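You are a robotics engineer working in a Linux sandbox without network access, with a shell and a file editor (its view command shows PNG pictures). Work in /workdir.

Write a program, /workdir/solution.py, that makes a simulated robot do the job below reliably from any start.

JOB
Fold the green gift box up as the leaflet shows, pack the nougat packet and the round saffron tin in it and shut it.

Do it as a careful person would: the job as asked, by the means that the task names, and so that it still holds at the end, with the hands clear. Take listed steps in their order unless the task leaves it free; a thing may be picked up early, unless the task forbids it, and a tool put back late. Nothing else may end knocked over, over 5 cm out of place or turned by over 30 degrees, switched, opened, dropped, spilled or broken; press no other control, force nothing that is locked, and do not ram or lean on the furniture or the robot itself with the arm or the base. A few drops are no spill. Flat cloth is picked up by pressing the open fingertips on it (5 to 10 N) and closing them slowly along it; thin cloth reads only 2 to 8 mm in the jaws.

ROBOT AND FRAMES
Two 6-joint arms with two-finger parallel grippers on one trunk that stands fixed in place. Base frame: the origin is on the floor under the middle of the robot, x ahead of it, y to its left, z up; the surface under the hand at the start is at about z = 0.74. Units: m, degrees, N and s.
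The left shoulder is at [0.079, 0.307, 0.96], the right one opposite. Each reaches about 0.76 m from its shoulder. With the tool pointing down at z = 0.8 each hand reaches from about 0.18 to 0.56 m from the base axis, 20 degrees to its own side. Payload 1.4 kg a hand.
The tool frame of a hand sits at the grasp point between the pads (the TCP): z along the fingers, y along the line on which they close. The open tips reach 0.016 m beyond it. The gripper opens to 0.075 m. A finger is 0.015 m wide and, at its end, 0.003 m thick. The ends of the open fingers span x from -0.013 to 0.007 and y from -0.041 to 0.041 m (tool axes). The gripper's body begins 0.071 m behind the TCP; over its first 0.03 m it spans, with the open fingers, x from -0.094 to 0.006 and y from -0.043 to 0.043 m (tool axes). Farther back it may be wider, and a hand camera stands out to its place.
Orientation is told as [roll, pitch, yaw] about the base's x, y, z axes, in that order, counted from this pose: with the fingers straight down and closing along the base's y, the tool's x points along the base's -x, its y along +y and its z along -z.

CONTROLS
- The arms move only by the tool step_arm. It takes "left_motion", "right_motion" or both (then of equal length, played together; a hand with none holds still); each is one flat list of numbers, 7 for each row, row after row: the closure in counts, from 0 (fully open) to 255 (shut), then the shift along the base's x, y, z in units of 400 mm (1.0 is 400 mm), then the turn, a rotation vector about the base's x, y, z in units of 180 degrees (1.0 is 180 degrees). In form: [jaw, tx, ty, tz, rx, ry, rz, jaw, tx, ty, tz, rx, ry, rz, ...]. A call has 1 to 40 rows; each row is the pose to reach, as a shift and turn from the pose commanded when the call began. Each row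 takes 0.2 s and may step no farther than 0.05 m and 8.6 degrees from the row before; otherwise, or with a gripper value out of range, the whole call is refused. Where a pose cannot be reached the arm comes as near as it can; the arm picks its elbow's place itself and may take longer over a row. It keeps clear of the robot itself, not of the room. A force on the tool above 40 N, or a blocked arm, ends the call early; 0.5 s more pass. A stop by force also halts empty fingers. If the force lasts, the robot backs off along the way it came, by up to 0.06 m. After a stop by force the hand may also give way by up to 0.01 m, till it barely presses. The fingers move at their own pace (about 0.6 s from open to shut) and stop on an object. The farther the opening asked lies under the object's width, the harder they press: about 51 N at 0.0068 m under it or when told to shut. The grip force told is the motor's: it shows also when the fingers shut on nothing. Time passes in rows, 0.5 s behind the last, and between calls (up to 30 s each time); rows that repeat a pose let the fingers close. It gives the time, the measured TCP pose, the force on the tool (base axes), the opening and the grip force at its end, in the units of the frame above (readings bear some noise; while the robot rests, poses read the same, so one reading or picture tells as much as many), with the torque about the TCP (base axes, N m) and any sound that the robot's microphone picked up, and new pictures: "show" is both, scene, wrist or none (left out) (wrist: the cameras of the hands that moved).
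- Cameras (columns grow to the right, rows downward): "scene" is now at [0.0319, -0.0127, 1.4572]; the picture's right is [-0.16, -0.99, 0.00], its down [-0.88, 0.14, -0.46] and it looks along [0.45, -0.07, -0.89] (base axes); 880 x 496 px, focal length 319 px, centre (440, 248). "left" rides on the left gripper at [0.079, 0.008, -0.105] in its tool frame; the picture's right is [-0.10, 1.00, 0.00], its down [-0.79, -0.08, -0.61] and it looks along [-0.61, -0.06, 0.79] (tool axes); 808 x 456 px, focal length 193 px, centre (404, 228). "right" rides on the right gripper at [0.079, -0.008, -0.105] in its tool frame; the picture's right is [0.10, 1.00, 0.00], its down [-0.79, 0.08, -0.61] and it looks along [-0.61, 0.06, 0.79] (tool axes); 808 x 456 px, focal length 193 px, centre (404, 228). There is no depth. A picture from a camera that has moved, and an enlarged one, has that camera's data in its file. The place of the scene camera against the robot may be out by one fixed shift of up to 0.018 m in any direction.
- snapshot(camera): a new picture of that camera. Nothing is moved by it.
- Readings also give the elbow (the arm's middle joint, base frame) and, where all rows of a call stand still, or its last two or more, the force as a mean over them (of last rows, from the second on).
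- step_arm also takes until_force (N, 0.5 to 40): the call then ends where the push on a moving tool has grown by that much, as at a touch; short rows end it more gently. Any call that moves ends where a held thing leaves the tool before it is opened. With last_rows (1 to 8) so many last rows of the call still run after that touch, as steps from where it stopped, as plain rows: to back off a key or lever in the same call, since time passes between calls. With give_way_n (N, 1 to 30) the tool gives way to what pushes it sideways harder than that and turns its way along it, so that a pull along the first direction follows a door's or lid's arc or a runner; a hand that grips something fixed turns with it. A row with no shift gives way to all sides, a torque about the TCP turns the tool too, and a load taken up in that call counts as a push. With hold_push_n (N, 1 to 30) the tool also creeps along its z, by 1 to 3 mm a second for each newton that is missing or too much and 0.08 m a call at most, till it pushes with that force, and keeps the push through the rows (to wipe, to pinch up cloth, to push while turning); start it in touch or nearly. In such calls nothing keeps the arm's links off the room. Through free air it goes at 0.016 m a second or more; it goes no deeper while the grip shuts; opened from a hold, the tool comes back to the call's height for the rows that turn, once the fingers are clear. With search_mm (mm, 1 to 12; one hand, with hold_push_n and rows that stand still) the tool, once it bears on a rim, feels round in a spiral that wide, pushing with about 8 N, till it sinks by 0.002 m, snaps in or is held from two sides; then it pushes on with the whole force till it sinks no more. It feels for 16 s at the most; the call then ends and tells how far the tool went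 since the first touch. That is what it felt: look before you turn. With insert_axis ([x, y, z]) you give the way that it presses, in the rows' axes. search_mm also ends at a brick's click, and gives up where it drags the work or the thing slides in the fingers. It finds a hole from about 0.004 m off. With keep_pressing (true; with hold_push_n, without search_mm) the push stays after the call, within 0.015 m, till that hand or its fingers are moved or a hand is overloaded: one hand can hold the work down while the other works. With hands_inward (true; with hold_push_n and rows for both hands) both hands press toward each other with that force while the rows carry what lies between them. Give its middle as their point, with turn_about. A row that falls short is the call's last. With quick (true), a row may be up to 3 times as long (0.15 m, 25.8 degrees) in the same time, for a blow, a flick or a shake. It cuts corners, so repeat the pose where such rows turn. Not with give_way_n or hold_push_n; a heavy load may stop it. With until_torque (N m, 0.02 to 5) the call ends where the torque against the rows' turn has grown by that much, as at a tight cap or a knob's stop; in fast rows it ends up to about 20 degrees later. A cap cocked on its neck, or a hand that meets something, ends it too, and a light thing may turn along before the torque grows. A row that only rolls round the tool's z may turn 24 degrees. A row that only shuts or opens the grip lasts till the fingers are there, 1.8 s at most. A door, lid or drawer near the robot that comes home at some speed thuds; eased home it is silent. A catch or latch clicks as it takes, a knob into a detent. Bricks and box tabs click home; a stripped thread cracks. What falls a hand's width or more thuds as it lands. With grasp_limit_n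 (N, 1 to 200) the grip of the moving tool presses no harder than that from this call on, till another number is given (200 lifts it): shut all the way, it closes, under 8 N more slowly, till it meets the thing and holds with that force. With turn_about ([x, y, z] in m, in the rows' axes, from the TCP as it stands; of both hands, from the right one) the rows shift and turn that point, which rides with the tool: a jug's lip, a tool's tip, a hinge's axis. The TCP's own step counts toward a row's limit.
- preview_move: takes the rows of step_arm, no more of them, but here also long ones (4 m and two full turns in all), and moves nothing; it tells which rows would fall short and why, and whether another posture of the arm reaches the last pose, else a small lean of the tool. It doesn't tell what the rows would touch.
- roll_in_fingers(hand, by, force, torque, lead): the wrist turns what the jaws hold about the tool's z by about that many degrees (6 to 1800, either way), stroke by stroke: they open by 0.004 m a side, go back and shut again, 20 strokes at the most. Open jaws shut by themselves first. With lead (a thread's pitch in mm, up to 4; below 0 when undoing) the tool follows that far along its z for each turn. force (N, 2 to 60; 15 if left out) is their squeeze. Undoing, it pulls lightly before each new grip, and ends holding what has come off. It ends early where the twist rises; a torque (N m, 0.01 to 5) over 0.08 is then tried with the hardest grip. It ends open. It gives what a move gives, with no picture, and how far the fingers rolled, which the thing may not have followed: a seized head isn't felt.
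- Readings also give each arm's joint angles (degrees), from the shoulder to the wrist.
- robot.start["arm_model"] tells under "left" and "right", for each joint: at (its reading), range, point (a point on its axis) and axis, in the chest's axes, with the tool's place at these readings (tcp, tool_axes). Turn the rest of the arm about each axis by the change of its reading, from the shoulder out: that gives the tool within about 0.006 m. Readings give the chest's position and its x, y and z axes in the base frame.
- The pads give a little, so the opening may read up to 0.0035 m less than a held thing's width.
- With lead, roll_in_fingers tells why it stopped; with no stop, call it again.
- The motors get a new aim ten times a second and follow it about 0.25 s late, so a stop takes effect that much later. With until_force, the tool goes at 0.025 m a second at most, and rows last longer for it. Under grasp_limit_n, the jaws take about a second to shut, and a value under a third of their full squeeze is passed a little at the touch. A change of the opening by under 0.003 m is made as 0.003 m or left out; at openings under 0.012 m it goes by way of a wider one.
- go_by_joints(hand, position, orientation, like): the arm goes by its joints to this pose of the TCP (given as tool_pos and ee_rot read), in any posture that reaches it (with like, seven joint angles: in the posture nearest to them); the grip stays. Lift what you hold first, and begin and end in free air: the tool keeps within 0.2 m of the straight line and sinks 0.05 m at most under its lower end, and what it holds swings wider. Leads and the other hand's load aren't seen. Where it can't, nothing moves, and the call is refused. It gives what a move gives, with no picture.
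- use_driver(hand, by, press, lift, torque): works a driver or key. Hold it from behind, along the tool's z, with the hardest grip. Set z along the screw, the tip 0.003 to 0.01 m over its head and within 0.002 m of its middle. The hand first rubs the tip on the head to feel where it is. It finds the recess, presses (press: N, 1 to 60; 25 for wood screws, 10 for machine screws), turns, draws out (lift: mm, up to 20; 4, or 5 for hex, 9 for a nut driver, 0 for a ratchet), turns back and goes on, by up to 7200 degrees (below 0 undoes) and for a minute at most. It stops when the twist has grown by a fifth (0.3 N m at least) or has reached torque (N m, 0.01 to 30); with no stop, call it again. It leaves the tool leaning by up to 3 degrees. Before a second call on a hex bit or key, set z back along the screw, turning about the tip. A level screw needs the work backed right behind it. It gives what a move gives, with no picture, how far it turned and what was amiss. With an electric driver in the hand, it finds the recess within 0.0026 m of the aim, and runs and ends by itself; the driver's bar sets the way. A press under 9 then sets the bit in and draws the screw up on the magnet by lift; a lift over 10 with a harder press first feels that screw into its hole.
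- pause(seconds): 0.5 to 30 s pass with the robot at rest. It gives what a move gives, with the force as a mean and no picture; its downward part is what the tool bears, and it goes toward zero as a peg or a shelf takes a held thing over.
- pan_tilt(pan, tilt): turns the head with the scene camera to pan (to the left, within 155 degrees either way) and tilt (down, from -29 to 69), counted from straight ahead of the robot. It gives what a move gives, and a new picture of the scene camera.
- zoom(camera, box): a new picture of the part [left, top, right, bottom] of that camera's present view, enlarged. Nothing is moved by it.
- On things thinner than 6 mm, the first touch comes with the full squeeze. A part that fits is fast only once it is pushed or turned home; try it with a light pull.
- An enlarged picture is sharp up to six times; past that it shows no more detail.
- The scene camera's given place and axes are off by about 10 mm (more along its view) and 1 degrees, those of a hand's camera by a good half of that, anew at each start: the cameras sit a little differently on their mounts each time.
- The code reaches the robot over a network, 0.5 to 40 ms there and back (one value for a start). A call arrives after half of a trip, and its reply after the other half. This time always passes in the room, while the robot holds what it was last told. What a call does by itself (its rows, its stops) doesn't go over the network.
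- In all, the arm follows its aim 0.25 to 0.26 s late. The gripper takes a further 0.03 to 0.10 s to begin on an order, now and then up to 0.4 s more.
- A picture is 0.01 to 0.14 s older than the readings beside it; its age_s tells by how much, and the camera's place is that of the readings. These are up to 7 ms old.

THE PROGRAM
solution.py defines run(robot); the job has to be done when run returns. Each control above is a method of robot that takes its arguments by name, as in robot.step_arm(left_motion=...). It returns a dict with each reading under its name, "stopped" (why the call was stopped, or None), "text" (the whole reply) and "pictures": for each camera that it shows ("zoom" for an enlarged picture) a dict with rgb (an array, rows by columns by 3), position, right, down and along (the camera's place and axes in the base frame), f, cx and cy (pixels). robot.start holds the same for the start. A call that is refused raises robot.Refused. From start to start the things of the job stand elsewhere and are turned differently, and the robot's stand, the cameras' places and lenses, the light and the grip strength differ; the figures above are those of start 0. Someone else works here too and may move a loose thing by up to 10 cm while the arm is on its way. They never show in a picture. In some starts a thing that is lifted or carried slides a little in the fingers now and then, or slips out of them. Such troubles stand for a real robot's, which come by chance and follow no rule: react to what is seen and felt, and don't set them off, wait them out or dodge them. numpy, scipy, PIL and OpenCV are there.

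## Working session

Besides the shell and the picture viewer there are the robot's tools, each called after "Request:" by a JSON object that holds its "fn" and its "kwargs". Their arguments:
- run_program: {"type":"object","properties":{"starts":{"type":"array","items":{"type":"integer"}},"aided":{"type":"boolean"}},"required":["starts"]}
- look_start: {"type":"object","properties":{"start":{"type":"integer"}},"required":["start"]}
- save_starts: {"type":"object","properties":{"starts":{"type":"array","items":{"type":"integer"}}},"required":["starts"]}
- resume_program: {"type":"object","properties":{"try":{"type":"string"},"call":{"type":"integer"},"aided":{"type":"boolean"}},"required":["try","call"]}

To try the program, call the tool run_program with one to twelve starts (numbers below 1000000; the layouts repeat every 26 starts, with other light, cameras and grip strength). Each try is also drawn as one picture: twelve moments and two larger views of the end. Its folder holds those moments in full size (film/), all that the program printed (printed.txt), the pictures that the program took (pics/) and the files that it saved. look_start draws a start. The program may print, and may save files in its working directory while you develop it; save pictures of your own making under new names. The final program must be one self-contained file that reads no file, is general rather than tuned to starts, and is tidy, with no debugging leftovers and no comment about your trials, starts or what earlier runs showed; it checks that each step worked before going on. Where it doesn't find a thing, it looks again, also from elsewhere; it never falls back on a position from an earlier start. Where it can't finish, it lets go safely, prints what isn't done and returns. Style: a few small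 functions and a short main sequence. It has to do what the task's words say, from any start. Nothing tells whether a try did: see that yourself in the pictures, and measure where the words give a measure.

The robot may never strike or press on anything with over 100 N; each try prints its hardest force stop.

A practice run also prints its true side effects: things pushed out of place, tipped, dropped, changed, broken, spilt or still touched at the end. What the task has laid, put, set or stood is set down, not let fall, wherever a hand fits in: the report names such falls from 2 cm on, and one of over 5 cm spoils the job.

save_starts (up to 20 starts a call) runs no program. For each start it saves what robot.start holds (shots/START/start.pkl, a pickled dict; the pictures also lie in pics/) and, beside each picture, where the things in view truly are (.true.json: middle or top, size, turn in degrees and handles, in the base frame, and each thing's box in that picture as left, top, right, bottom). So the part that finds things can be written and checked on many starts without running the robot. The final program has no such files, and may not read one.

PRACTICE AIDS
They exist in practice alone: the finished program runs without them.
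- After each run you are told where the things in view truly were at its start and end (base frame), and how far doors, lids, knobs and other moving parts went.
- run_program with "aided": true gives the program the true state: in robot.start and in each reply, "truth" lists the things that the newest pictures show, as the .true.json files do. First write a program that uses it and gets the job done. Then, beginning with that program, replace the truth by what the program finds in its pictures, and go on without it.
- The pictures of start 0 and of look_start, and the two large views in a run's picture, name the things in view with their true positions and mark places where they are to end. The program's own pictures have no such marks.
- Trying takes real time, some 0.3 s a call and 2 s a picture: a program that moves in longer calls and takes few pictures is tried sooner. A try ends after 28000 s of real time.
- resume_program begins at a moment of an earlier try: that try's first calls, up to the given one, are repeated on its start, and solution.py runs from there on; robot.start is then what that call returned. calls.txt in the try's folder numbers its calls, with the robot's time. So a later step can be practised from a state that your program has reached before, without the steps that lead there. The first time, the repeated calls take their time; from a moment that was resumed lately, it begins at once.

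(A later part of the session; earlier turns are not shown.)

```bash
cd /workdir; cat dev/cal.py; ls /tmp/cal.pkl && python3 dev/cal2.py 2>&1 | cut -c1-250
```

```text
import pickle,sys,numpy as np
sys.path.insert(0,'dev'); from lib1 import *; from vis0 import *
D=[]
for d,o in [('runs/006_start0',[.345,.05,.74]),('runs/006_start6',[.345,.1,.74])]:
    for q,r in pickle.load(open(d+'/log.pkl','rb')):
        for h,c in r.get('pictures',{}).items():
            F=fit_cam(c,np.array(o),expv,free_f=len(sys.argv)>1)
            if h=='scene': print(d,h,F['x'],F['n'],F['med']); continue
            Rt=rpy(*r[h+'_ee_rot'])
            if 'start0' in d: print(h,(Rt.T@F['x'][:3]*1000).round(1),np.degrees(Rt.T@F['x'][3:6]).round(1),round(F['x'][6],4),F['n'],round(F['med'],2),r[h+'_joint angles'])
            F.update(d=d,h=h,q=qread(r,h),p=np.array(r[h+'_tool_pos']),Rt=Rt,c={k:v for k,v in c.items() if k!='rgb'},qc=q[h]); D.append(F)
pickle.dump(D,open('/tmp/cal.pkl','wb'))
i=np.concatenate([F['idx'][F['scale']>500] for F in D]);e=np.concatenate([F['emm'][F['scale']>500] for F in D])
for k in np.unique(SI):
    m=SI[i]==k
    if k<len(HALF): 
        m2=SI[i]==len(OUT)-1-k
        print(OUT[k]*1000,'%.2f %.2f'%(np.median(e[m]) if m.any() else 9,np.median(e[m2]) if m2.any() else 9),end=' | ')
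/tmp/cal.pkl
runs/006_start0 left [ 0.0788  0.0077 -0.1047] [0.0002 0.0004 0.0002]
   off rms mm [1.51 1.06 1.22] deg [0.37 0.4  0.4 ] 
      off [-0.89 -0.25  1.09 -1.1  -1.9   0.1 ] cam [ -0.8  -2.8 -11.   -0.7   0.2   0.4]
   off+flex rms mm [1.57 1.03 0.98] deg [0.34 0.33 0.37] 
      off [-0.89 -0.82  1.06 -1.11 -2.    0.12] flex [ 0.    0.04 -0.01  0.68  1.48  4.95] cam [-0.6 -2.6 -9.7 -0.6  0.3  0.4]
   off+flex+bl rms mm [1.58 1.06 0.94] deg [0.32 0.3  0.34] 
      off [-0.89 -0.43  0.72 -0.95 -1.98  0.14] flex [-0.    0.05 -0.12  0.64  1.93  0.08] bl [ 0.   -0.43  0.72  0.1  -0.11  1.45] cam [-0.5 -2.7 -9.2 -0.6  0.2  0.4]
   off+flex+bl+dir rms mm [1.37 1.01 0.77] deg [0.22 0.2  0.15] 
      off [-0.8  -0.37  0.64 -1.11 -1.86  0.18] flex [ 0.    0.05 -0.08  0.62  1.41  0.02] bl [ 0.   -0.37  0.64 -0.03 -0.13  0.24] dir [-0.13 -0.1  -0.18 -0.28 -0.23 -0.46] cam [ 0.  -2.7 -9.9 -0.5  0.2  0.3]
runs/006_start0 right [ 0.0794 -0.0077 -0.1051] [0.0003 0.0003 0.0002]
   off rms mm [0.98 1.62 1.12] deg [0.31 0.25 0.44] 
      off [ 0.34  0.62 -0.27  0.86  2.76  0.69] cam [-7.2  0.1  0.8 -0.2  0.   0.4]
   off+flex rms mm [0.9  1.6  1.14] deg [0.29 0.23 0.44] 
      off [ 0.31  0.52 -0.14  0.75  2.71  0.73] flex [ 0.    0.01 -0.04  0.46  0.56  4.67] cam [-7.1  0.2  1.4 -0.3 -0.1  0.4]
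   off+flex+bl rms mm [0.92 1.66 1.22] deg [0.3  0.16 0.36] 
      off [ 0.31  0.16 -0.11  0.42  2.7   0.83] flex [-0.    0.02 -0.06  0.75  0.99  0.06] bl [-0.    0.16 -0.11  0.45 -0.08  1.55] cam [-6.7  0.1  2.3 -0.3 -0.1  0.4]
   off+flex+bl+dir rms mm [0.68 1.21 1.03] deg [0.22 0.13 0.22] 
      off [ 0.27  0.37 -0.31  0.42  2.81  0.67] flex [-0.   -0.01  0.01  0.48  0.72 -0.01] bl [ 0.    0.37 -0.31  0.43 -0.17  0.13] dir [-0.28  0.01 -0.06 -0.2  -0.26 -0.48] cam [-6.4  0.2  1.4 -0.3 -0.1  0.3]
runs/006_start6 left [ 0.079   0.0074 -0.105 ] [0.0003 0.0003 0.0002]
   off rms mm [2.57 3.2  3.96] deg [0.36 0.32 0.18] 
      off [-1.17  1.71 -2.95  4.79 -0.22 -1.41] cam [-1.6  0.2  4.7 -0.8  0.2  0.8]
   off+flex rms mm [2.25 3.34 2.51] deg [0.43 0.46 0.18] 
      off [-1.19  3.49 -4.51  4.41 -0.25 -1.48] flex [-0.   -0.18  0.3  -0.04 -1.57  0.53] cam [-1.3 -0.3  2.7 -1.   0.3  0.8]
   off+flex+bl rms mm [2.24 3.37 2.5 ] deg [0.4  0.46 0.18] 
      off [-1.21  1.94 -2.24  4.47 -0.29 -1.5 ] flex [-0.   -0.18  0.29 -0.11  0.18  0.01] bl [-0.    1.58 -2.24  0.04 -0.35  0.23] cam [-1.4 -0.3  2.8 -1.   0.2  0.8]
   off+flex+bl+dir rms mm [2.19 3.17 2.45] deg [0.39 0.46 0.14] 
      off [-1.09  1.86 -2.38  4.43 -0.34 -1.44] flex [ 0.   -0.16  0.35  0.08  0.38 -0.01] bl [ 0.    1.54 -2.38 -0.05 -0.37 -0.16] dir [-0.38  0.05  0.11  0.07 -0.06 -0.05] cam [-1.2 -0.1  2.6 -1.   0.3  0.8]
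runs/006_start6 right [ 0.0793 -0.0074 -0.1049] [0.0004 0.0002 0.0002]
   off rms mm [1.11 1.87 1.33] deg [0.23 0.28 0.3 ] 
      off [ 0.84 -0.67  1.42 -2.22  0.4  -2.61] cam [  6.6  -2.4 -11.    0.3  -0.6  -0.9]
   off+flex rms mm [1.07 2.01 1.01] deg [0.22 0.21 0.28] 
      off [ 0.79 -1.55  1.4  -2.21  0.27 -2.62] flex [-0.    0.07  0.    0.49  0.77  3.45] cam [ 6.7 -2.6 -9.4  0.3 -0.6 -0.9]
   off+flex+bl rms mm [1.03 2.   1.04] deg [0.2  0.18 0.26] 
      off [ 0.78 -0.85  0.73 -2.28  0.24 -2.52] flex [ 0.    0.08 -0.03  0.41  0.1   0.06] bl [-0.   -0.85  0.73  0.25  0.16  1.08] cam [ 7.  -2.7 -9.1  0.3 -0.6 -0.8]
   off+flex+bl+dir rms mm [0.99 1.68 0.94] deg [0.22 0.18 0.21] 
      off [ 0.79 -0.96  0.84 -2.06  0.24 -2.5 ] flex [-0.    0.11 -0.09  0.22 -0.46  0.06] bl [ 0.   -0.96  0.84  0.22  0.29  1.23] dir [-0.35 -0.12 -0.13 -0.23 -0.12 -0.04] cam [ 7.5 -2.7 -9.   0.3 -0.6 -0.8]
[[ 0.   11.2   5.28  0.2   0.11 -0.01]
 [ 0.    4.12  5.23  0.68  0.15 -0.  ]
 [ 0.    6.04  4.59  0.91  0.04 -0.02]
 [ 0.   12.5   5.   -0.09  0.33 -0.01]
 [ 0.   10.    5.4   0.59  0.16 -0.01]
 [ 0.    6.39  4.59  1.    0.1  -0.02]]
```

```bash
cd /workdir; ls; ls dev src; wc -l src/*.py dev/*.py; cat b.sh; cat src/a_arm.py
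```

```text
__pycache__
b.sh
dev
pics
runs
shots
solution.py
src
start0
v.sh
dev:
cal.py
cal2.py
col.py
col2.py
dry.py
e1.py
e2.py
e3.py
e4.py
e5.py
e6.py
fr.py
g.py
h.py
kin.py
lib0.py
lib1.py
lib2.py
m.py
s1.py
s1_old.py
s1_v2.py
s2.py
vis0.py
x1.py
x1_click.py

src:
a_arm.py
b_card.py
  275 src/a_arm.py
   52 src/b_card.py
   18 dev/cal.py
   29 dev/cal2.py
   72 dev/col.py
   27 dev/col2.py
   34 dev/dry.py
    9 dev/e1.py
   23 dev/e2.py
   23 dev/e3.py
   18 dev/e4.py
   24 dev/e5.py
   21 dev/e6.py
   15 dev/fr.py
   15 dev/g.py
   60 dev/h.py
   41 dev/kin.py
   28 dev/lib0.py
   88 dev/lib1.py
  150 dev/lib2.py
   12 dev/m.py
  123 dev/s1.py
   83 dev/s1_old.py
  123 dev/s1_v2.py
   65 dev/s2.py
   51 dev/vis0.py
   48 dev/x1.py
   49 dev/x1_click.py
 1576 total
#!/bin/bash
cd /workdir; cat "$@" > solution.py; python3 -m py_compile solution.py
import re

import cv2
import numpy as np
from scipy.ndimage import map_coordinates
from scipy.optimize import least_squares

# Lengths are in mm. The box frame has its origin under the middle of the box's floor, x toward
# the lid, y to the left and z up. Hand poses are written for the left hand and mirrored for the right.
LEFT, RIGHT = 1, -1
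NAME = {LEFT: 'left', RIGHT: 'right'}
STIFFNESS = np.array([80, 80, 80, 10, 10, 10]) * 1000.0
EASY_POSTURE = np.radians([0, 30, 80, 30, 90, 0])
# Spheres (x, y, z, radius) that wrap the hand, in tool axes.
HAND_SPHERES = np.array([[0, 30, 0, 15], [0, -30, 0, 15], [-75, 28, -72, 25], [-75, -28, -72, 25], [-20, 28, -72, 25],
                         [-20, -28, -72, 25], [-44, 0, -135, 42], [30, 0, -130, 25], [95, 0, -115, 36]])


class Failed(Exception):
    """A step did not work."""


def turn(vector):
    return cv2.Rodrigues(np.asarray(vector, float))[0]


def turn_vector(matrix):
    return cv2.Rodrigues(matrix)[0].ravel()


def rx(deg): return turn([np.radians(deg), 0, 0])
def ry(deg): return turn([0, np.radians(deg), 0])
def rz(deg): return turn([0, 0, np.radians(deg)])
def sin(deg): return np.sin(np.radians(deg))
def cos(deg): return np.cos(np.radians(deg))


def aim(lean=0, pitch=0, yaw=0):
    """Tool axes: the hand leans outward and toward the robot; at yaw 90 the jaws close along x."""
    return rx(-lean) @ ry(-pitch) @ rz(-yaw) @ np.diag([-1.0, 1, -1])


class Pose:
    """A fingertip's place, the tool's axes, the opening, which tip (1, -1, 0 for midway) and the force to exert."""

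    def __init__(self, p, axes, gap=0, tip=0, force=(0, 0, 0), grip=False):
        self.p, self.axes, self.gap, self.tip = np.array(p, float), axes, gap, tip
        self.force, self.grip = np.array(force, float), grip

    def but(self, by=0, **changes):
        return Pose(**{**vars(self), 'p': self.p + by, **changes})

    def back(self, distance):
        return self.but(by=-distance * self.axes[:, 2], force=(0, 0, 0))

    def turned(self, matrix, about):
        return self.but(p=about + matrix @ (self.p - about), axes=matrix @ self.axes)

    def toward(self, other, t):
        def mix(a, b): return a + t * (b - a)
        axes = turn(t * turn_vector(other.axes @ self.axes.T)) @ self.axes
        return Pose(mix(self.p, other.p), axes, mix(self.gap, other.gap), mix(self.tip, other.tip),
                    mix(self.force, other.force), other.grip)

    def rows_to(self, other, step):
        angle = np.degrees(np.linalg.norm(turn_vector(other.axes @ self.axes.T)))
        return max(np.linalg.norm(other.p - self.p) / step, angle / min(6, step / 2 + 1),
                   np.linalg.norm(other.force - self.force) / 2.5, abs(other.gap - self.gap) / 15)

    def offset(self):
        return np.array([1.5, self.tip * (self.gap / 2 + 1), 16])

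    def jaw(self):
        return 255 if self.grip else int(round(255 * (1 - np.clip(self.gap, 0, 75) / 75)))


class Arm:
    """Kinematics of one arm, and the joint angles that it was last sent to."""

    def __init__(self, start, side):
        model, used = start['arm_model'][NAME[side]], [0, 1, 3, 4, 5, 6]
        chest = np.array(start['chest position'])
        self.side, self.name = side, NAME[side]
        self.at, self.limits = np.radians(model['at'])[used], np.radians(model['range'])[used]
        self.points = (np.array(model['point'])[used] + chest) * 1000
        self.axes = np.array([a / np.linalg.norm(a) for a in np.array(model['axis'])[used]])
        self.tcp, self.tool = (np.array(model['tcp']) + chest) * 1000, turn(turn_vector(np.array(model['tool_axes']).T))
        self.error = np.zeros(6)
        self.sent, self.wanted, self.lead, self.pose = self.read(start), self.read(start), np.zeros(6), None
        self.target = np.r_[self.sent, 0]

    def read(self, reply):
        return np.radians(np.delete(reply[self.name + '_joint angles'], 2))

    def forward(self, q):
        """TCP, tool axes, Jacobian and a point on each joint's axis."""
        rot, shift, axes, points = np.eye(3), np.zeros(3), [], []
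        for axis, point, angle in zip(self.axes, self.points, q - self.at):
            axes.append(rot @ axis)
            points.append(rot @ point + shift)
            rot = rot @ turn(axis * angle)
            shift = points[-1] - rot @ point
        tcp, axes, points = rot @ self.tcp + shift, np.array(axes), np.array(points)
        return tcp, rot @ self.tool, np.vstack([np.cross(axes, tcp - points).T, axes.T]), points

    def inverse(self, tcp, axes, q):
        """Joint readings that truly put the tool there, or None."""
        weight = np.array([1, 1, 1, 200, 200, 200])
        for q in (q, EASY_POSTURE):
            for _ in range(40):
                p, rot, jac, _ = self.forward(q + self.error)
                miss, jac = np.r_[tcp - p, turn_vector(axes @ rot.T)] * weight, jac * weight[:, None]
                if np.linalg.norm(miss) < 0.05:
                    return q
                step = np.linalg.solve(jac.T @ jac + 30 * np.eye(6), jac.T @ miss)
                q = np.clip(q + step * min(1, 0.4 / np.abs(step).max()), *self.limits.T)
        return None

    def lag(self, q):
        """How far each joint trails its command; the shoulder's friction grows with the arm's reach."""
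        joints = self.forward(q)[3]
        elbow, wrist = (joints[[2, 4]] - joints[1])[:, :2] @ (joints[4] - joints[1])[:2] / np.linalg.norm((joints[4] - joints[1])[:2])
        return np.radians([0.3, 0.35 + abs(0.00105 * elbow + 0.00175 * wrist), 0.75, 0.8, 0.88, 0.75])

    def rows_to(self, q):
        (p0, r0), (p1, r1) = self.forward(self.sent)[:2], self.forward(q)[:2]
        return int(max(np.linalg.norm(p1 - p0) / 45, np.linalg.norm(turn_vector(r1 @ r0.T)) / np.radians(7.8))) + 1

    def spheres(self, q):
        tcp, rot, _, j = self.forward(q)
        links = [j[4], j[3], (2 * j[3] + j[2]) / 3, (j[3] + 2 * j[2]) / 3, j[2]]
        return np.vstack([tcp + HAND_SPHERES[:, :3] @ rot.T, links]), np.r_[HAND_SPHERES[:, 3], 50, 59, 50, 50, 60]


class Rig:
    """Moves both arms through poses given in the box frame, allowing for their soft, sticky joints."""

    def __init__(self, robot):
        self.robot, self.reply = robot, robot.start
        self.arms = {side: Arm(robot.start, side) for side in NAME}
        self.origin, self.yaw = np.array([0, 0, 740.0]), 0.0

    def frame(self, side):
        return rz(self.yaw) @ np.diag([1.0, side, 1])

    def tool(self, side, pose):
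        frame = self.frame(side)
        return self.origin + frame @ (pose.p - pose.axes @ pose.offset()), frame @ pose.axes @ np.diag([1.0, side, 1])

    def pose_of(self, side, q, like):
        tcp, rot = self.arms[side].forward(q + self.arms[side].error)[:2]
        axes = self.frame(side).T @ rot @ np.diag([1.0, side, 1])
        return like.but(p=self.frame(side).T @ (tcp - self.origin) + axes @ like.offset(), axes=axes)

    def tip(self, side):
        """Where the fingertip is by the readings."""
        arm = self.arms[side]
        return self.pose_of(side, arm.read(self.reply), arm.pose).p

    def at(self, side):
        return self.arms[side].pose

    def set_box(self, origin, yaw):
        self.origin, self.yaw = np.array(origin, float), yaw
        for side, arm in self.arms.items():
            arm.pose = arm.pose and self.pose_of(side, arm.wanted, arm.pose)

    def solve(self, side, pose, q):
        q = self.arms[side].inverse(*self.tool(side, pose), q)
        if q is None:
            raise Failed('the %s hand cannot reach %s' % (NAME[side], pose.p.round()))
        return q

    def plan(self, paths, step, swing):
        """Joint angles and poses, row by row, for hands that keep in step; with swing, the first pose is reached by the joints."""
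        rows = {side: [(self.arms[side].wanted, self.at(side))] for side in paths}
        for index, goals in enumerate(zip(*paths.values())):
            legs = [(side, goal, *rows[side][-1]) for side, goal in zip(paths, goals)]
            if swing and index == 0:
                changes = [self.solve(side, goal, q) - q for side, goal, q, _ in legs]
                count = int(np.degrees(np.abs(changes).max()) / 4) + 1
                for (side, goal, q, _), change in zip(legs, changes):
                    rows[side] += [(q + change * (i + 1) / count, goal) for i in range(count)]
                continue
            count = int(max(last.rows_to(goal, step) for _, goal, _, last in legs)) + 1
            for side, goal, q, last in legs:
                for i in range(count):
                    between = last.toward(goal, (i + 1) / count)
                    q = self.solve(side, between, q)
                    rows[side].append((q, between))
        return {side: plan[1:] for side, plan in rows.items()}

    def targets(self, side, rows):
        """Joint targets that lead the wanted ones by the friction's lag and by the force to exert."""
        arm, out = self.arms[side], []
        for q, pose in rows:
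            arm.lead = np.clip(arm.lead + (q - arm.wanted) / np.radians(0.15), -1, 1)
            arm.wanted, arm.pose = q, pose
            push = arm.forward(q + arm.error)[2][:3].T @ self.frame(side) @ pose.force / STIFFNESS
            target = np.clip(q + arm.lag(q) * arm.lead + push, arm.limits[:, 0] + 0.005, arm.limits[:, 1] - 0.005)
            arm.target = np.r_[target, pose.jaw()]
            out.append(arm.target)
        return out

    def send(self, targets, options):
        """One call with the first of the targets (rows of {side: joints and jaw}); gives those that remain."""
        starts = {side: self.arms[side].forward(self.arms[side].sent)[:2] for side in targets[0]}
        motions, done = {side: [] for side in starts}, [0]
        while done[-1] < len(targets) and len(done) <= 40:
            row = targets[done[-1]]
            parts = max(self.arms[side].rows_to(target[:6]) for side, target in row.items())
            for side, target in row.items():
                arm, (p0, r0) = self.arms[side], starts[side]
                arm.sent = arm.sent + (target[:6] - arm.sent) / parts
                p, r = arm.forward(arm.sent)[:2]
                motions[side] += [target[6], *((p - p0) / 400), *(turn_vector(r @ r0.T) / np.pi)]
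            done.append(done[-1] + (parts == 1))
        self.reply = self.robot.step_arm(**{NAME[s] + '_motion': [float(v) for v in m] for s, m in motions.items()}, **options)
        stopped = self.reply['stopped'] or ''.join(line for line in self.reply['text'].split('\n') if 'out of reach' in line)
        if 'left the tool' in stopped:
            for arm in self.arms.values():
                arm.sent = arm.read(self.reply)
            still = {side: arm.target for side, arm in self.arms.items()}
            return [{**still, **row} for row in targets[done[int(re.search(r'row (\d+)', stopped).group(1)) - 1]:]]
        if stopped:
            for side in NAME:
                self.restart(side)
            raise Failed('a move ended early: ' + stopped)
        return targets[done[-1]:]

    def move(self, paths, step=12, swing=False, hold=1, **options):
        """Run one hand or both ({side: pose or poses}) along straight lines, step mm a row."""
        plans = self.plan({side: p if isinstance(p, list) else [p] for side, p in paths.items()}, step, swing)
        targets = [dict(zip(plans, row)) for row in zip(*[self.targets(side, plan) for side, plan in plans.items()])]
        targets += targets[-1:] * hold
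        while targets:
            targets = self.send(targets, options)

    def restart(self, side):
        """Command the arm to where it is, so that later moves count from a known pose."""
        arm, now = self.arms[side], self.reply
        arm.sent, arm.wanted, arm.lead = arm.read(now), arm.read(now), np.zeros(6)
        arm.pose = self.pose_of(side, arm.wanted, arm.pose.but(force=(0, 0, 0)))
        self.reply = self.robot.go_by_joints(hand=arm.name, position=now[arm.name + '_tool_pos'],
                                             orientation=now[arm.name + '_ee_rot'], like=now[arm.name + '_joint angles'])

    def width(self, side):
        return self.reply[NAME[side] + '_grip_width'] * 1000

    def room(self, paths):
        """Least slack (mm or degrees) along the paths: to joint limits, the trunk and the other arm."""
        slack, spheres = [], {s: [a.spheres(a.wanted)] for s, a in self.arms.items()}
        for side, poses in paths.items():
            arm, q, spheres[side] = self.arms[side], EASY_POSTURE, []
            for pose in poses:
                q = arm.inverse(*self.tool(side, pose), q)
                if q is None:
                    return -99
                slack.append(3 * np.degrees(np.abs(arm.limits - q[:, None]).min()))
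                centres, radii = arm.spheres(q)
                spheres[side].append((centres, radii))
                slack.append((np.linalg.norm(np.maximum(centres[:, [0, 2]] - [160, 875], 0), axis=1) - radii).min())
        slack += [(np.linalg.norm(a[:, None] - b, axis=2) - ra[:, None] - rb).min()
                  for a, ra in spheres[LEFT] for b, rb in spheres[RIGHT]]
        return min(slack)

    def choose(self, paths_for, choices, enough=20):
        """The first of the choices whose paths leave enough room, else the roomiest."""
        rooms = []
        for choice in choices:
            rooms.append(self.room(paths_for(choice)))
            if rooms[-1] >= enough:
                break
        return choices[int(np.argmax(rooms))]
```

```bash
cd /workdir; cat src/b_card.py; cat dev/h.py; cat dev/s1.py
```

```text
# The left half of the flat blank. Each panel: parent, a point on its crease, the turn that folds it, outline.
PANELS = {
    'floor': (None, None, None, [(-56.5, 0), (-56.5, 93), (56.5, 93), (56.5, 0)]),
    'front': ('floor', (-56.5, 0), ry, [(-105.5, 0), (-106.5, 4.5), (-110, 9), (-116, 11), (-116, 91.5), (-56.5, 91.5), (-56.5, 0)]),
    'back': ('floor', (56.5, 0), lambda a: ry(-a), [(56.5, 0), (56.5, 91.5), (116, 91.5), (116, 0)]),
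    'lid': ('back', (116, 0), lambda a: ry(-a), [(116, 0), (116, 83.5), (226.5, 83.5), (226.5, 0)]),
    'tuck': ('lid', (226.5, 0), lambda a: ry(-a), [(226.5, 0), (226.5, 78), (259, 78), (267, 76.4), (274, 71.5), (279, 64.5), (280.5, 56.5), (280.5, 0)]),
    'front ear': ('front', (0, 90), rx, [(-114.5, 90), (-112, 118), (-99, 144), (-62, 144), (-58.8, 141), (-58.8, 90)]),
    'back ear': ('back', (0, 90), rx, [(58.8, 90), (58.8, 141), (62, 144), (99, 144), (112, 118), (114.5, 90)]),
    'outer': ('floor', (0, 93), rx, [(-58, 93), (-58.3, 152), (58.3, 152), (58, 93)]),
    'top': ('outer', (0, 152), rx, [(-58.3, 152), (-54.5, 159), (54.5, 159), (58.3, 152)]),
    'inner': ('top', (0, 159), rx, [(-54.3, 159), (-51, 218.5), (51, 218.5), (54.3, 159)]),
    'wing': ('lid', (0, 82), rx, [(119, 82), (121.8, 93.6), (128.7, 105), (138.7, 115.3), (151.5, 124.7), (166, 133.1), (203.3, 133.1), (220.3, 82)]),
}


def placed(panel, angles):
    """The turn and shift that take a panel from the flat blank to its place, with its creases at these angles."""
    parent, crease, fold, _ = PANELS[panel]
    if parent is None:
        return np.eye(3), np.zeros(3)
    (rot, shift), own, crease = placed(parent, angles), fold(angles.get(panel, 0)), np.array([*crease, 1.5])
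    return rot @ own, shift + rot @ (crease - own @ crease)


def on(panel, angles, x, y, z=1.5):
    rot, shift = placed(panel, angles)
    return shift + rot @ [x, y, z]


def finger_points():
    """Points on the edges of the shut fingers, in tool axes from between their tips."""
    d = np.arange(0, 69, 1.5)
    wide = np.interp(d, [0, 10, 30, 45, 55, 68], [-5.5, -14.5, -36.5, -51.5, -65.5, -95])
    thick = np.interp(d, [0, 25, 68], [2, 7, 28])
    return np.vstack([np.c_[5.5 + t * (wide - 5.5), sign * (thick + t * (2.5 - thick)), -d]
                      for t in np.linspace(0, 1, 9) for sign in (1, -1)])


FINGER = finger_points()


def behind(panel, angles, x, y, axes, face=-1):
    """Shut fingers with their tips at (x, y) of a panel, just touching its outer (-1) or inner (1) face."""
    rot, shift = placed(panel, angles)
    points = FINGER @ axes.T @ rot + [x, y, 0]
    outline = np.float32(PANELS[panel][3])
    over = [cv2.pointPolygonTest(outline, (float(p[0]), abs(float(p[1]))), False) >= 0 for p in points]
    depth = 1.5 + (-face * points[over, 2]).max()
    return Pose(shift + rot @ [x, y, 1.5 + face * depth], axes)


# ---- development harness
import pickle, os
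np.set_printoptions(precision=1, suppress=True, linewidth=200)
OFF0 = {LEFT: np.radians([-0.89, -0.25, 1.09, -1.1, -1.9, 0.1]), RIGHT: np.radians([0.34, 0.62, -0.27, 0.86, 2.76, 0.69])}
class Count:
    def __init__(s, r): s.r = r; s.n = 0; s.start = r.start; s.Refused = getattr(r, 'Refused', KeyError)
    def __getattr__(s, k):
        def f(**a):
            s.n += 1; r = getattr(s.r, k)(**a)
            ex = [l for l in r['text'].split('\n') if not l.startswith(('clock', 'left_', 'right_', 'chest', 'head', 'left joints', 'right joints'))]
            if ex and k in ('step_arm', 'pause'): print('  !%d' % s.n, str(ex)[:200])
            return r
        return f
TRUE = {}; DEC = 0
def T(A, cam='scene', sync=False, tag='', show=()):
    if cam == 'scene':
        c = A.cam0; q = (A.origin / 1000 + [0.02, 0, 0.04] - c['position']) @ np.array([c['right'], c['down'], c['along']]).T
        u = np.array([c['cx'], c['cy']]) + c['f'] * q[:2] / q[2]
        r = A.robot.zoom(camera='scene', box=[int(u[0] - 120), int(u[1] - 67), int(u[0] + 120), int(u[1] + 67)])
    else: r = A.robot.snapshot(camera=NAME[cam])
    o = []
    for t in r.get('truth') or []:
        TRUE[t['name']] = t
        if t['name'] == 'green gift box':
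            o.append('box %s %.1f tilt %s' % ((np.array(t['centre']) * 1000 - A.origin).round(0), t['yaw'] + 90 - A.yaw, t['tilt']))
            if sync: A.set_box([t['centre'][0] * 1000, t['centre'][1] * 1000, 740], t['yaw'] + 90)
        elif 'now' in t and abs(t['now']) > 1.5: o.append(''.join(x[0] for x in t['name'].split()[3:]).upper() + '=%.*f' % (DEC, t['now']))
    o += ['%s@%s' % (n, (rz(-A.yaw) @ (np.array(t['centre']) * 1000 - A.origin)).round(0)) for t in r.get('truth') or [] for n in show if t['name'] == 'green gift box ' + n]
    print('T%d' % A.robot.n, tag, ' '.join(sorted(o)), '|', *['%s%s w%.0f' % (NAME[s][0], (A.tip(s) - A.at(s).p).round(0), A.width(s)) for s in NAME if A.at(s)])
def pack(o):
    if type(o).__name__ in ('Arm', 'Pose', 'Eye', 'Card'): return ('@', type(o).__name__, pack(vars(o)))
    if isinstance(o, dict): return {k: pack(v) for k, v in o.items()}
    return o
def unpack(o):
    if isinstance(o, tuple) and len(o) == 3 and isinstance(o[0], str) and o[0] == '@':
        x = object.__new__(globals()[o[1]]); vars(x).update(unpack(o[2])); return x
    if isinstance(o, dict): return {k: unpack(v) for k, v in o.items()}
    return o
def stages(robot, todo, resume=None):
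    fake = type(robot).__name__ == 'Fake'
    if resume:
        d = unpack(pickle.load(open('/workdir/runs/%s/%s.pkl' % resume, 'rb')))
        A = object.__new__(Rig); A.robot = Count(robot); A.reply = robot.start; A.robot.n = d.pop('n'); vars(A).update(d)
        for a in A.arms.values():
            if not hasattr(a, 'target'): a.target = np.r_[a.sent, a.pose.jaw()]
        if fake and robot.BOX[0] != 345: A.origin = np.array(robot.BOX)
    else:
        A = Rig(Count(robot)); A.cam0 = {k: v for k, v in robot.start['pictures']['scene'].items() if k != 'rgb'}
        for s in NAME: A.arms[s].error = OFF0[s]
        A.origin = np.array(robot.BOX if fake else [345, 50, 740.])
    for f in todo:
        try: f(A)
        except Failed as e:
            if fake: raise
            import traceback; print('FAILED', e, [(f.name, f.lineno) for f in traceback.extract_tb(e.__traceback__)][1:-1]); return
        pickle.dump(pack({**{k: v for k, v in vars(A).items() if k not in ('robot', 'reply')}, 'n': A.robot.n}), open(f.__name__ + '.pkl', 'wb')); print('==', f.__name__, 'ends at call', A.robot.n)
CARD = {LEFT: {}, RIGHT: {}}
def card(s=0, **k):
    for side in ([s] if s else NAME): CARD[side].update({n.replace('_', ' '): v for n, v in k.items()})

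PARK = Pose([-30, 230, 190], aim(15, 10, 20))
FRONT_CREASE = np.array([-56.5, 0, 1.5])
END = {'front': -1, 'back': 1}
def park(A, *sides): A.move({s: PARK.but(gap=A.at(s).gap if A.at(s) else 0) for s in sides}, swing=True)
def press(A, side, pose, force=16):
    A.move({side: [pose.but(by=[0, 0, 45]), pose.but(by=[0, 0, 12]), pose.but(by=[0, 0, -2]), pose.but(force=[0, 0, -force])]}, swing=True)
def lift(A, side, by=45):
    A.move({side: [A.at(side).but(force=(0, 0, 0)), A.at(side).but(by=[0, 0, by], force=(0, 0, 0))]}, hold=0)

def slide_to(A, x, y, pose):
    goal = np.array([x, y, 740])
    for _ in range(3):
        d = rz(-A.yaw) @ (goal - A.origin)
        if np.linalg.norm(d) < 9 and abs(A.yaw) < 4: break
        press(A, LEFT, pose, 5)
        u = d / np.linalg.norm(d)
        A.move({LEFT: [A.at(LEFT).but(force=4 * u + [0, 0, -5]), A.at(LEFT).turned(rz(-1.2 * A.yaw), np.zeros(3)).but(by=1.2 * d + 3 * u, force=4 * u + [0, 0, -5])]}, step=10)
        lift(A, LEFT, 70); A.set_box(goal, 0)
        T(A, sync=True)

def slide(A):
    park(A, LEFT, RIGHT)
    slide_to(A, 385, max(A.origin[1], 130), Pose([0, 0, 3], aim(0, 10), 70))

def get_under(A, s, x, y, pitch, last_pitch, F=6, lean=7):
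    tip = Pose([x, y + 8, 5 * sin(pitch)], aim(lean, pitch), 70, 1)
    edge = tip.but(by=[0, -7, 0])
    A.move({s: [tip.but(by=[0, 0, 30]), tip.but(by=[0, 0, 8])]}, swing=True, hold=0)
    A.move({s: [tip.but(by=[0, 0, -3]), tip.but(force=[0, 0, -2.5]), edge.but(force=[0, -2.5, -1.5]), edge.but(force=[0, -F, -2])]}, step=4)
    up = edge.but(by=[0, -3, 20], force=[0, -F, 0])
    flat = up.but(axes=aim(60, pitch), gap=40, force=[0, -F, -1])
    A.move({s: [edge.but(force=[0, -F, -1]), up]}, step=6, hold=0); T(A, s, tag='up')
    A.move({s: [flat, flat.but(by=[0, -8, -6], force=(0, 0, 0)), flat.but(by=[0, -10, -6], axes=aim(55, last_pitch), force=(0, 0, 0))]}, step=6, hold=0); T(A, s, sync=True)

def ear_grip(wall, angle, ear, slant, **more):
    angles = {wall: angle, wall + ' ear': ear}
    return Pose(on(wall + ' ear', angles, END[wall] * 87, 123), placed(wall, angles)[0] @ aim(90 - ear, -END[wall] * slant), 3, grip=True).but(**more)

def wall_grip(angle, **more):
    return Pose([-56.5, 45, 33], aim(28, 0, 90), 3, grip=True).turned(ry(angle - 90), FRONT_CREASE).but(**more)

def wing_grip(angle, lid=0, **more):
    wing = np.interp(angle + lid, [0, 21, 50, 70, 90, 110, 130, 170], [35, 25, 18, 8, 0, -8, -15, -22])
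    angles = {'back': angle, 'lid': lid, 'wing': wing}
    return Pose(on('wing', angles, 184, 112), placed('lid', angles)[0] @ aim(90 - wing, -3), 3, grip=True).but(**more)

def pinch(A, s, force=30):
    A.move({s: A.at(s).but(grip=True, gap=3)}, hold=5, grasp_limit_n=force)
    if A.width(s) < 1: raise Failed('nothing gripped')

def let_go(A, s, gap=24, back=60):
    A.move({s: A.at(s).but(grip=False, gap=gap, force=(0, 0, 0))}, hold=3)
    A.move({s: A.at(s).back(back)}, hold=0)

def raise_by_ear(A, s, wall, ear, slant, pitch):
    for attempt in range(4):
        get_under(A, s, 82 * END[wall], 144, pitch, -END[wall] * slant)
        A.move({s: [A.at(s).but(p=[86 * END[wall], 124, 20]), ear_grip(wall, 0, ear, slant, gap=14, grip=False)]}, step=6)
        try: pinch(A, s); break
        except Failed: let_go(A, s, 30, 40)
    else: raise Failed('no ear')
    T(A, s)
    A.move({s: [ear_grip(wall, a, ear, slant) for a in range(6, 49, 6)]}); T(A, s)

def backear(A, s=RIGHT):
    press(A, -s, Pose([-30, 40, 3], aim(0, 33, 90)), 20); T(A, sync=True)
    raise_by_ear(A, s, 'back', 42, 0, 8)
    A.move({s: [ear_grip('back', a, 42, 0) for a in range(42, 20, -6)]})
    let_go(A, s, 30, 50); T(A, s, sync=True)

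def back_push(angle, force):
    return Pose(on('back', {'back': angle}, 106, 25, -0.5), aim(15, -20, 90), force=ry(-np.interp(angle, [130, 160], [155, 172])) @ [0, 0, force])

def back(A, s=RIGHT):
    take = wing_grip(21, grip=False, gap=60)
    A.move({s: [take.back(50), take]}, swing=True); pinch(A, s, 200)
    A.move({s: [wing_grip(a, (a - 20) / 5, force=ry(-a) @ [0, 0, a / 60]) for a in range(25, 101, 5)]}); T(A, s)
    at = A.at(-s).but(force=(0, 0, 0))
    A.move({-s: [at, at.but(by=[0, 0, 12]), at.but(by=[-10, 20, 30]), at.but(by=[-10, 130, 40]), Pose([-30, 220, 70], aim(12, 20, 90)), Pose([50, 200, 80], aim(15, -10, 90))]}, hold=0)
    A.move({s: [wing_grip(a, 14, force=[0, 0, -3.5]) for a in range(107, 133, 5)]}, hold=0)
    A.move({-s: back_push(125, 0).but(by=[0, 0, 35])}); T(A, s)
    A.move({-s: [back_push(a, f) for a, f in ((130, 0), (138, 5), (145, 10), (150, 16), (152, 20), (154, 20), (156, 20))],
            s: [wing_grip(a, l, force=[0, 0, f]) for a, l, f in ((132, 14, -3), (138, 8, -2), (144, 0, 0), (148, -15, 0), (150, -35, 0), (150, -58, 0), (153, -25, 0))]}, step=6); T(A, s)
    let_go(A, s, 60, 25)
    A.move({s: Pose([10, 190, 120], aim(65, 0, 0), 60)}, swing=True, hold=0)
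    A.move({-s: back_push(160, 24)}, hold=15); T(A, s)
    A.move({-s: [back_push(a, f) for a, f in ((150, 12), (140, 6), (125, 3), (110, 0), (95, 0))] + [Pose([108, 30, 66], aim(20, -6, 90))]}, step=6, hold=0); T(A, s)
    A.move({-s: Pose([110, 200, 80], aim(15, 0, 90))}, hold=0); T(A, s); card(back=95, lid=-18, back_ear=-44)
    park(A, LEFT, RIGHT); T(A, sync=True)

FRONT_HOLD = Pose([55, 35, 3], aim(35, 0, 90), 70)
def front_edge(angle):
    r, lean, pitch, along, lifting = keyed(angle, [(0, 60, 15, 15, 7, 0), (20, 59, 18, 24, 6, 0.8), (40, 58, 25, 26, 4, 1.2), (60, 48, 33, 22, 1, 2), (100, 44, 35, 0, 0, 3)])
    return Pose(on('front', {'front': angle}, -56.5 - r, 35, 1 if angle < 45 else -2), aim(lean, pitch, 90), 50, -1, ry(angle) @ [along, 0, lifting])

def front_push(angle):
    pitch = np.interp(angle, [50, 90, 125, 170], [28, 8, -4, 0])
    spot = behind('front', {'front': angle}, -103, 35, aim(38, pitch, 90))
    force = np.interp(angle, [50, 90, 135, 147, 160], [0, 2.5, 6, 14, 22])
    return spot.but(force=ry(angle + np.interp(angle, [120, 150], [0, 10])) @ [0, 0, force])

def front_hold(A, s=RIGHT):
    slide_to(A, 415, A.origin[1], Pose([0, 0, 3], aim(0, 10), 70))
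    press(A, -s, FRONT_HOLD, 20); T(A, sync=True)

def front(A, s=RIGHT):
    edge = front_edge(0).but(force=(0, 0, 0)); tip = edge.but(by=[-7, 0, 0])
    A.move({s: [tip.but(by=[0, 0, 30]), tip.but(by=[0, 0, 8])]}, swing=True, hold=0)
    A.move({s: [tip.but(by=[0, 0, -3]), tip.but(force=[0, 0, -2.5]), edge.but(force=[2.5, 0, -1.5]), edge.but(force=[7, 0, -2])]}, step=4); T(A, s)
    A.move({s: [edge.but(force=[7, 0, -1])] + [front_edge(a) for a in (5, 10, 15, 20)]}, step=6); T(A, s)
    A.move({s: [front_edge(a) for a in (30, 40)]}, step=6); T(A, s)
    A.move({s: [front_edge(a) for a in (50, 60, 70, 80, 90, 100)]}, step=6); T(A, s)
    A.move({s: [front_edge(a).but(force=(0, 0, 0)) for a in (85, 70, 55)]}, hold=0)
    A.move({s: A.at(s).back(45)}, hold=0); T(A, s); card(front=52)

def crease(A, s=RIGHT):
    start = front_push(50).but(by=[-14, 0, 0], force=(0, 0, 0))
    A.move({s: [start.but(by=[-12, 15, 35]), start]})
    A.move({s: [front_push(a) for a in range(55, 136, 10)]}, step=7); T(A, s)
    A.move({s: [front_push(a) for a in (141, 147, 153, 160)]}, step=7, hold=10); T(A, s); print(A.reply['right_ft_force'])
    A.move({s: [front_push(a).but(force=front_push(a).force * max(0, a - 95) / 120) for a in range(150, 84, -13)] + [front_push(85).but(by=[-12, 0, 0], force=(0, 0, 0))]}, step=6); T(A, s)
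    A.move({s: A.at(s).back(70)}); lift(A, -s, 70); card(front=95, front_ear=-43); park(A, LEFT, RIGHT); T(A, sync=True)
```

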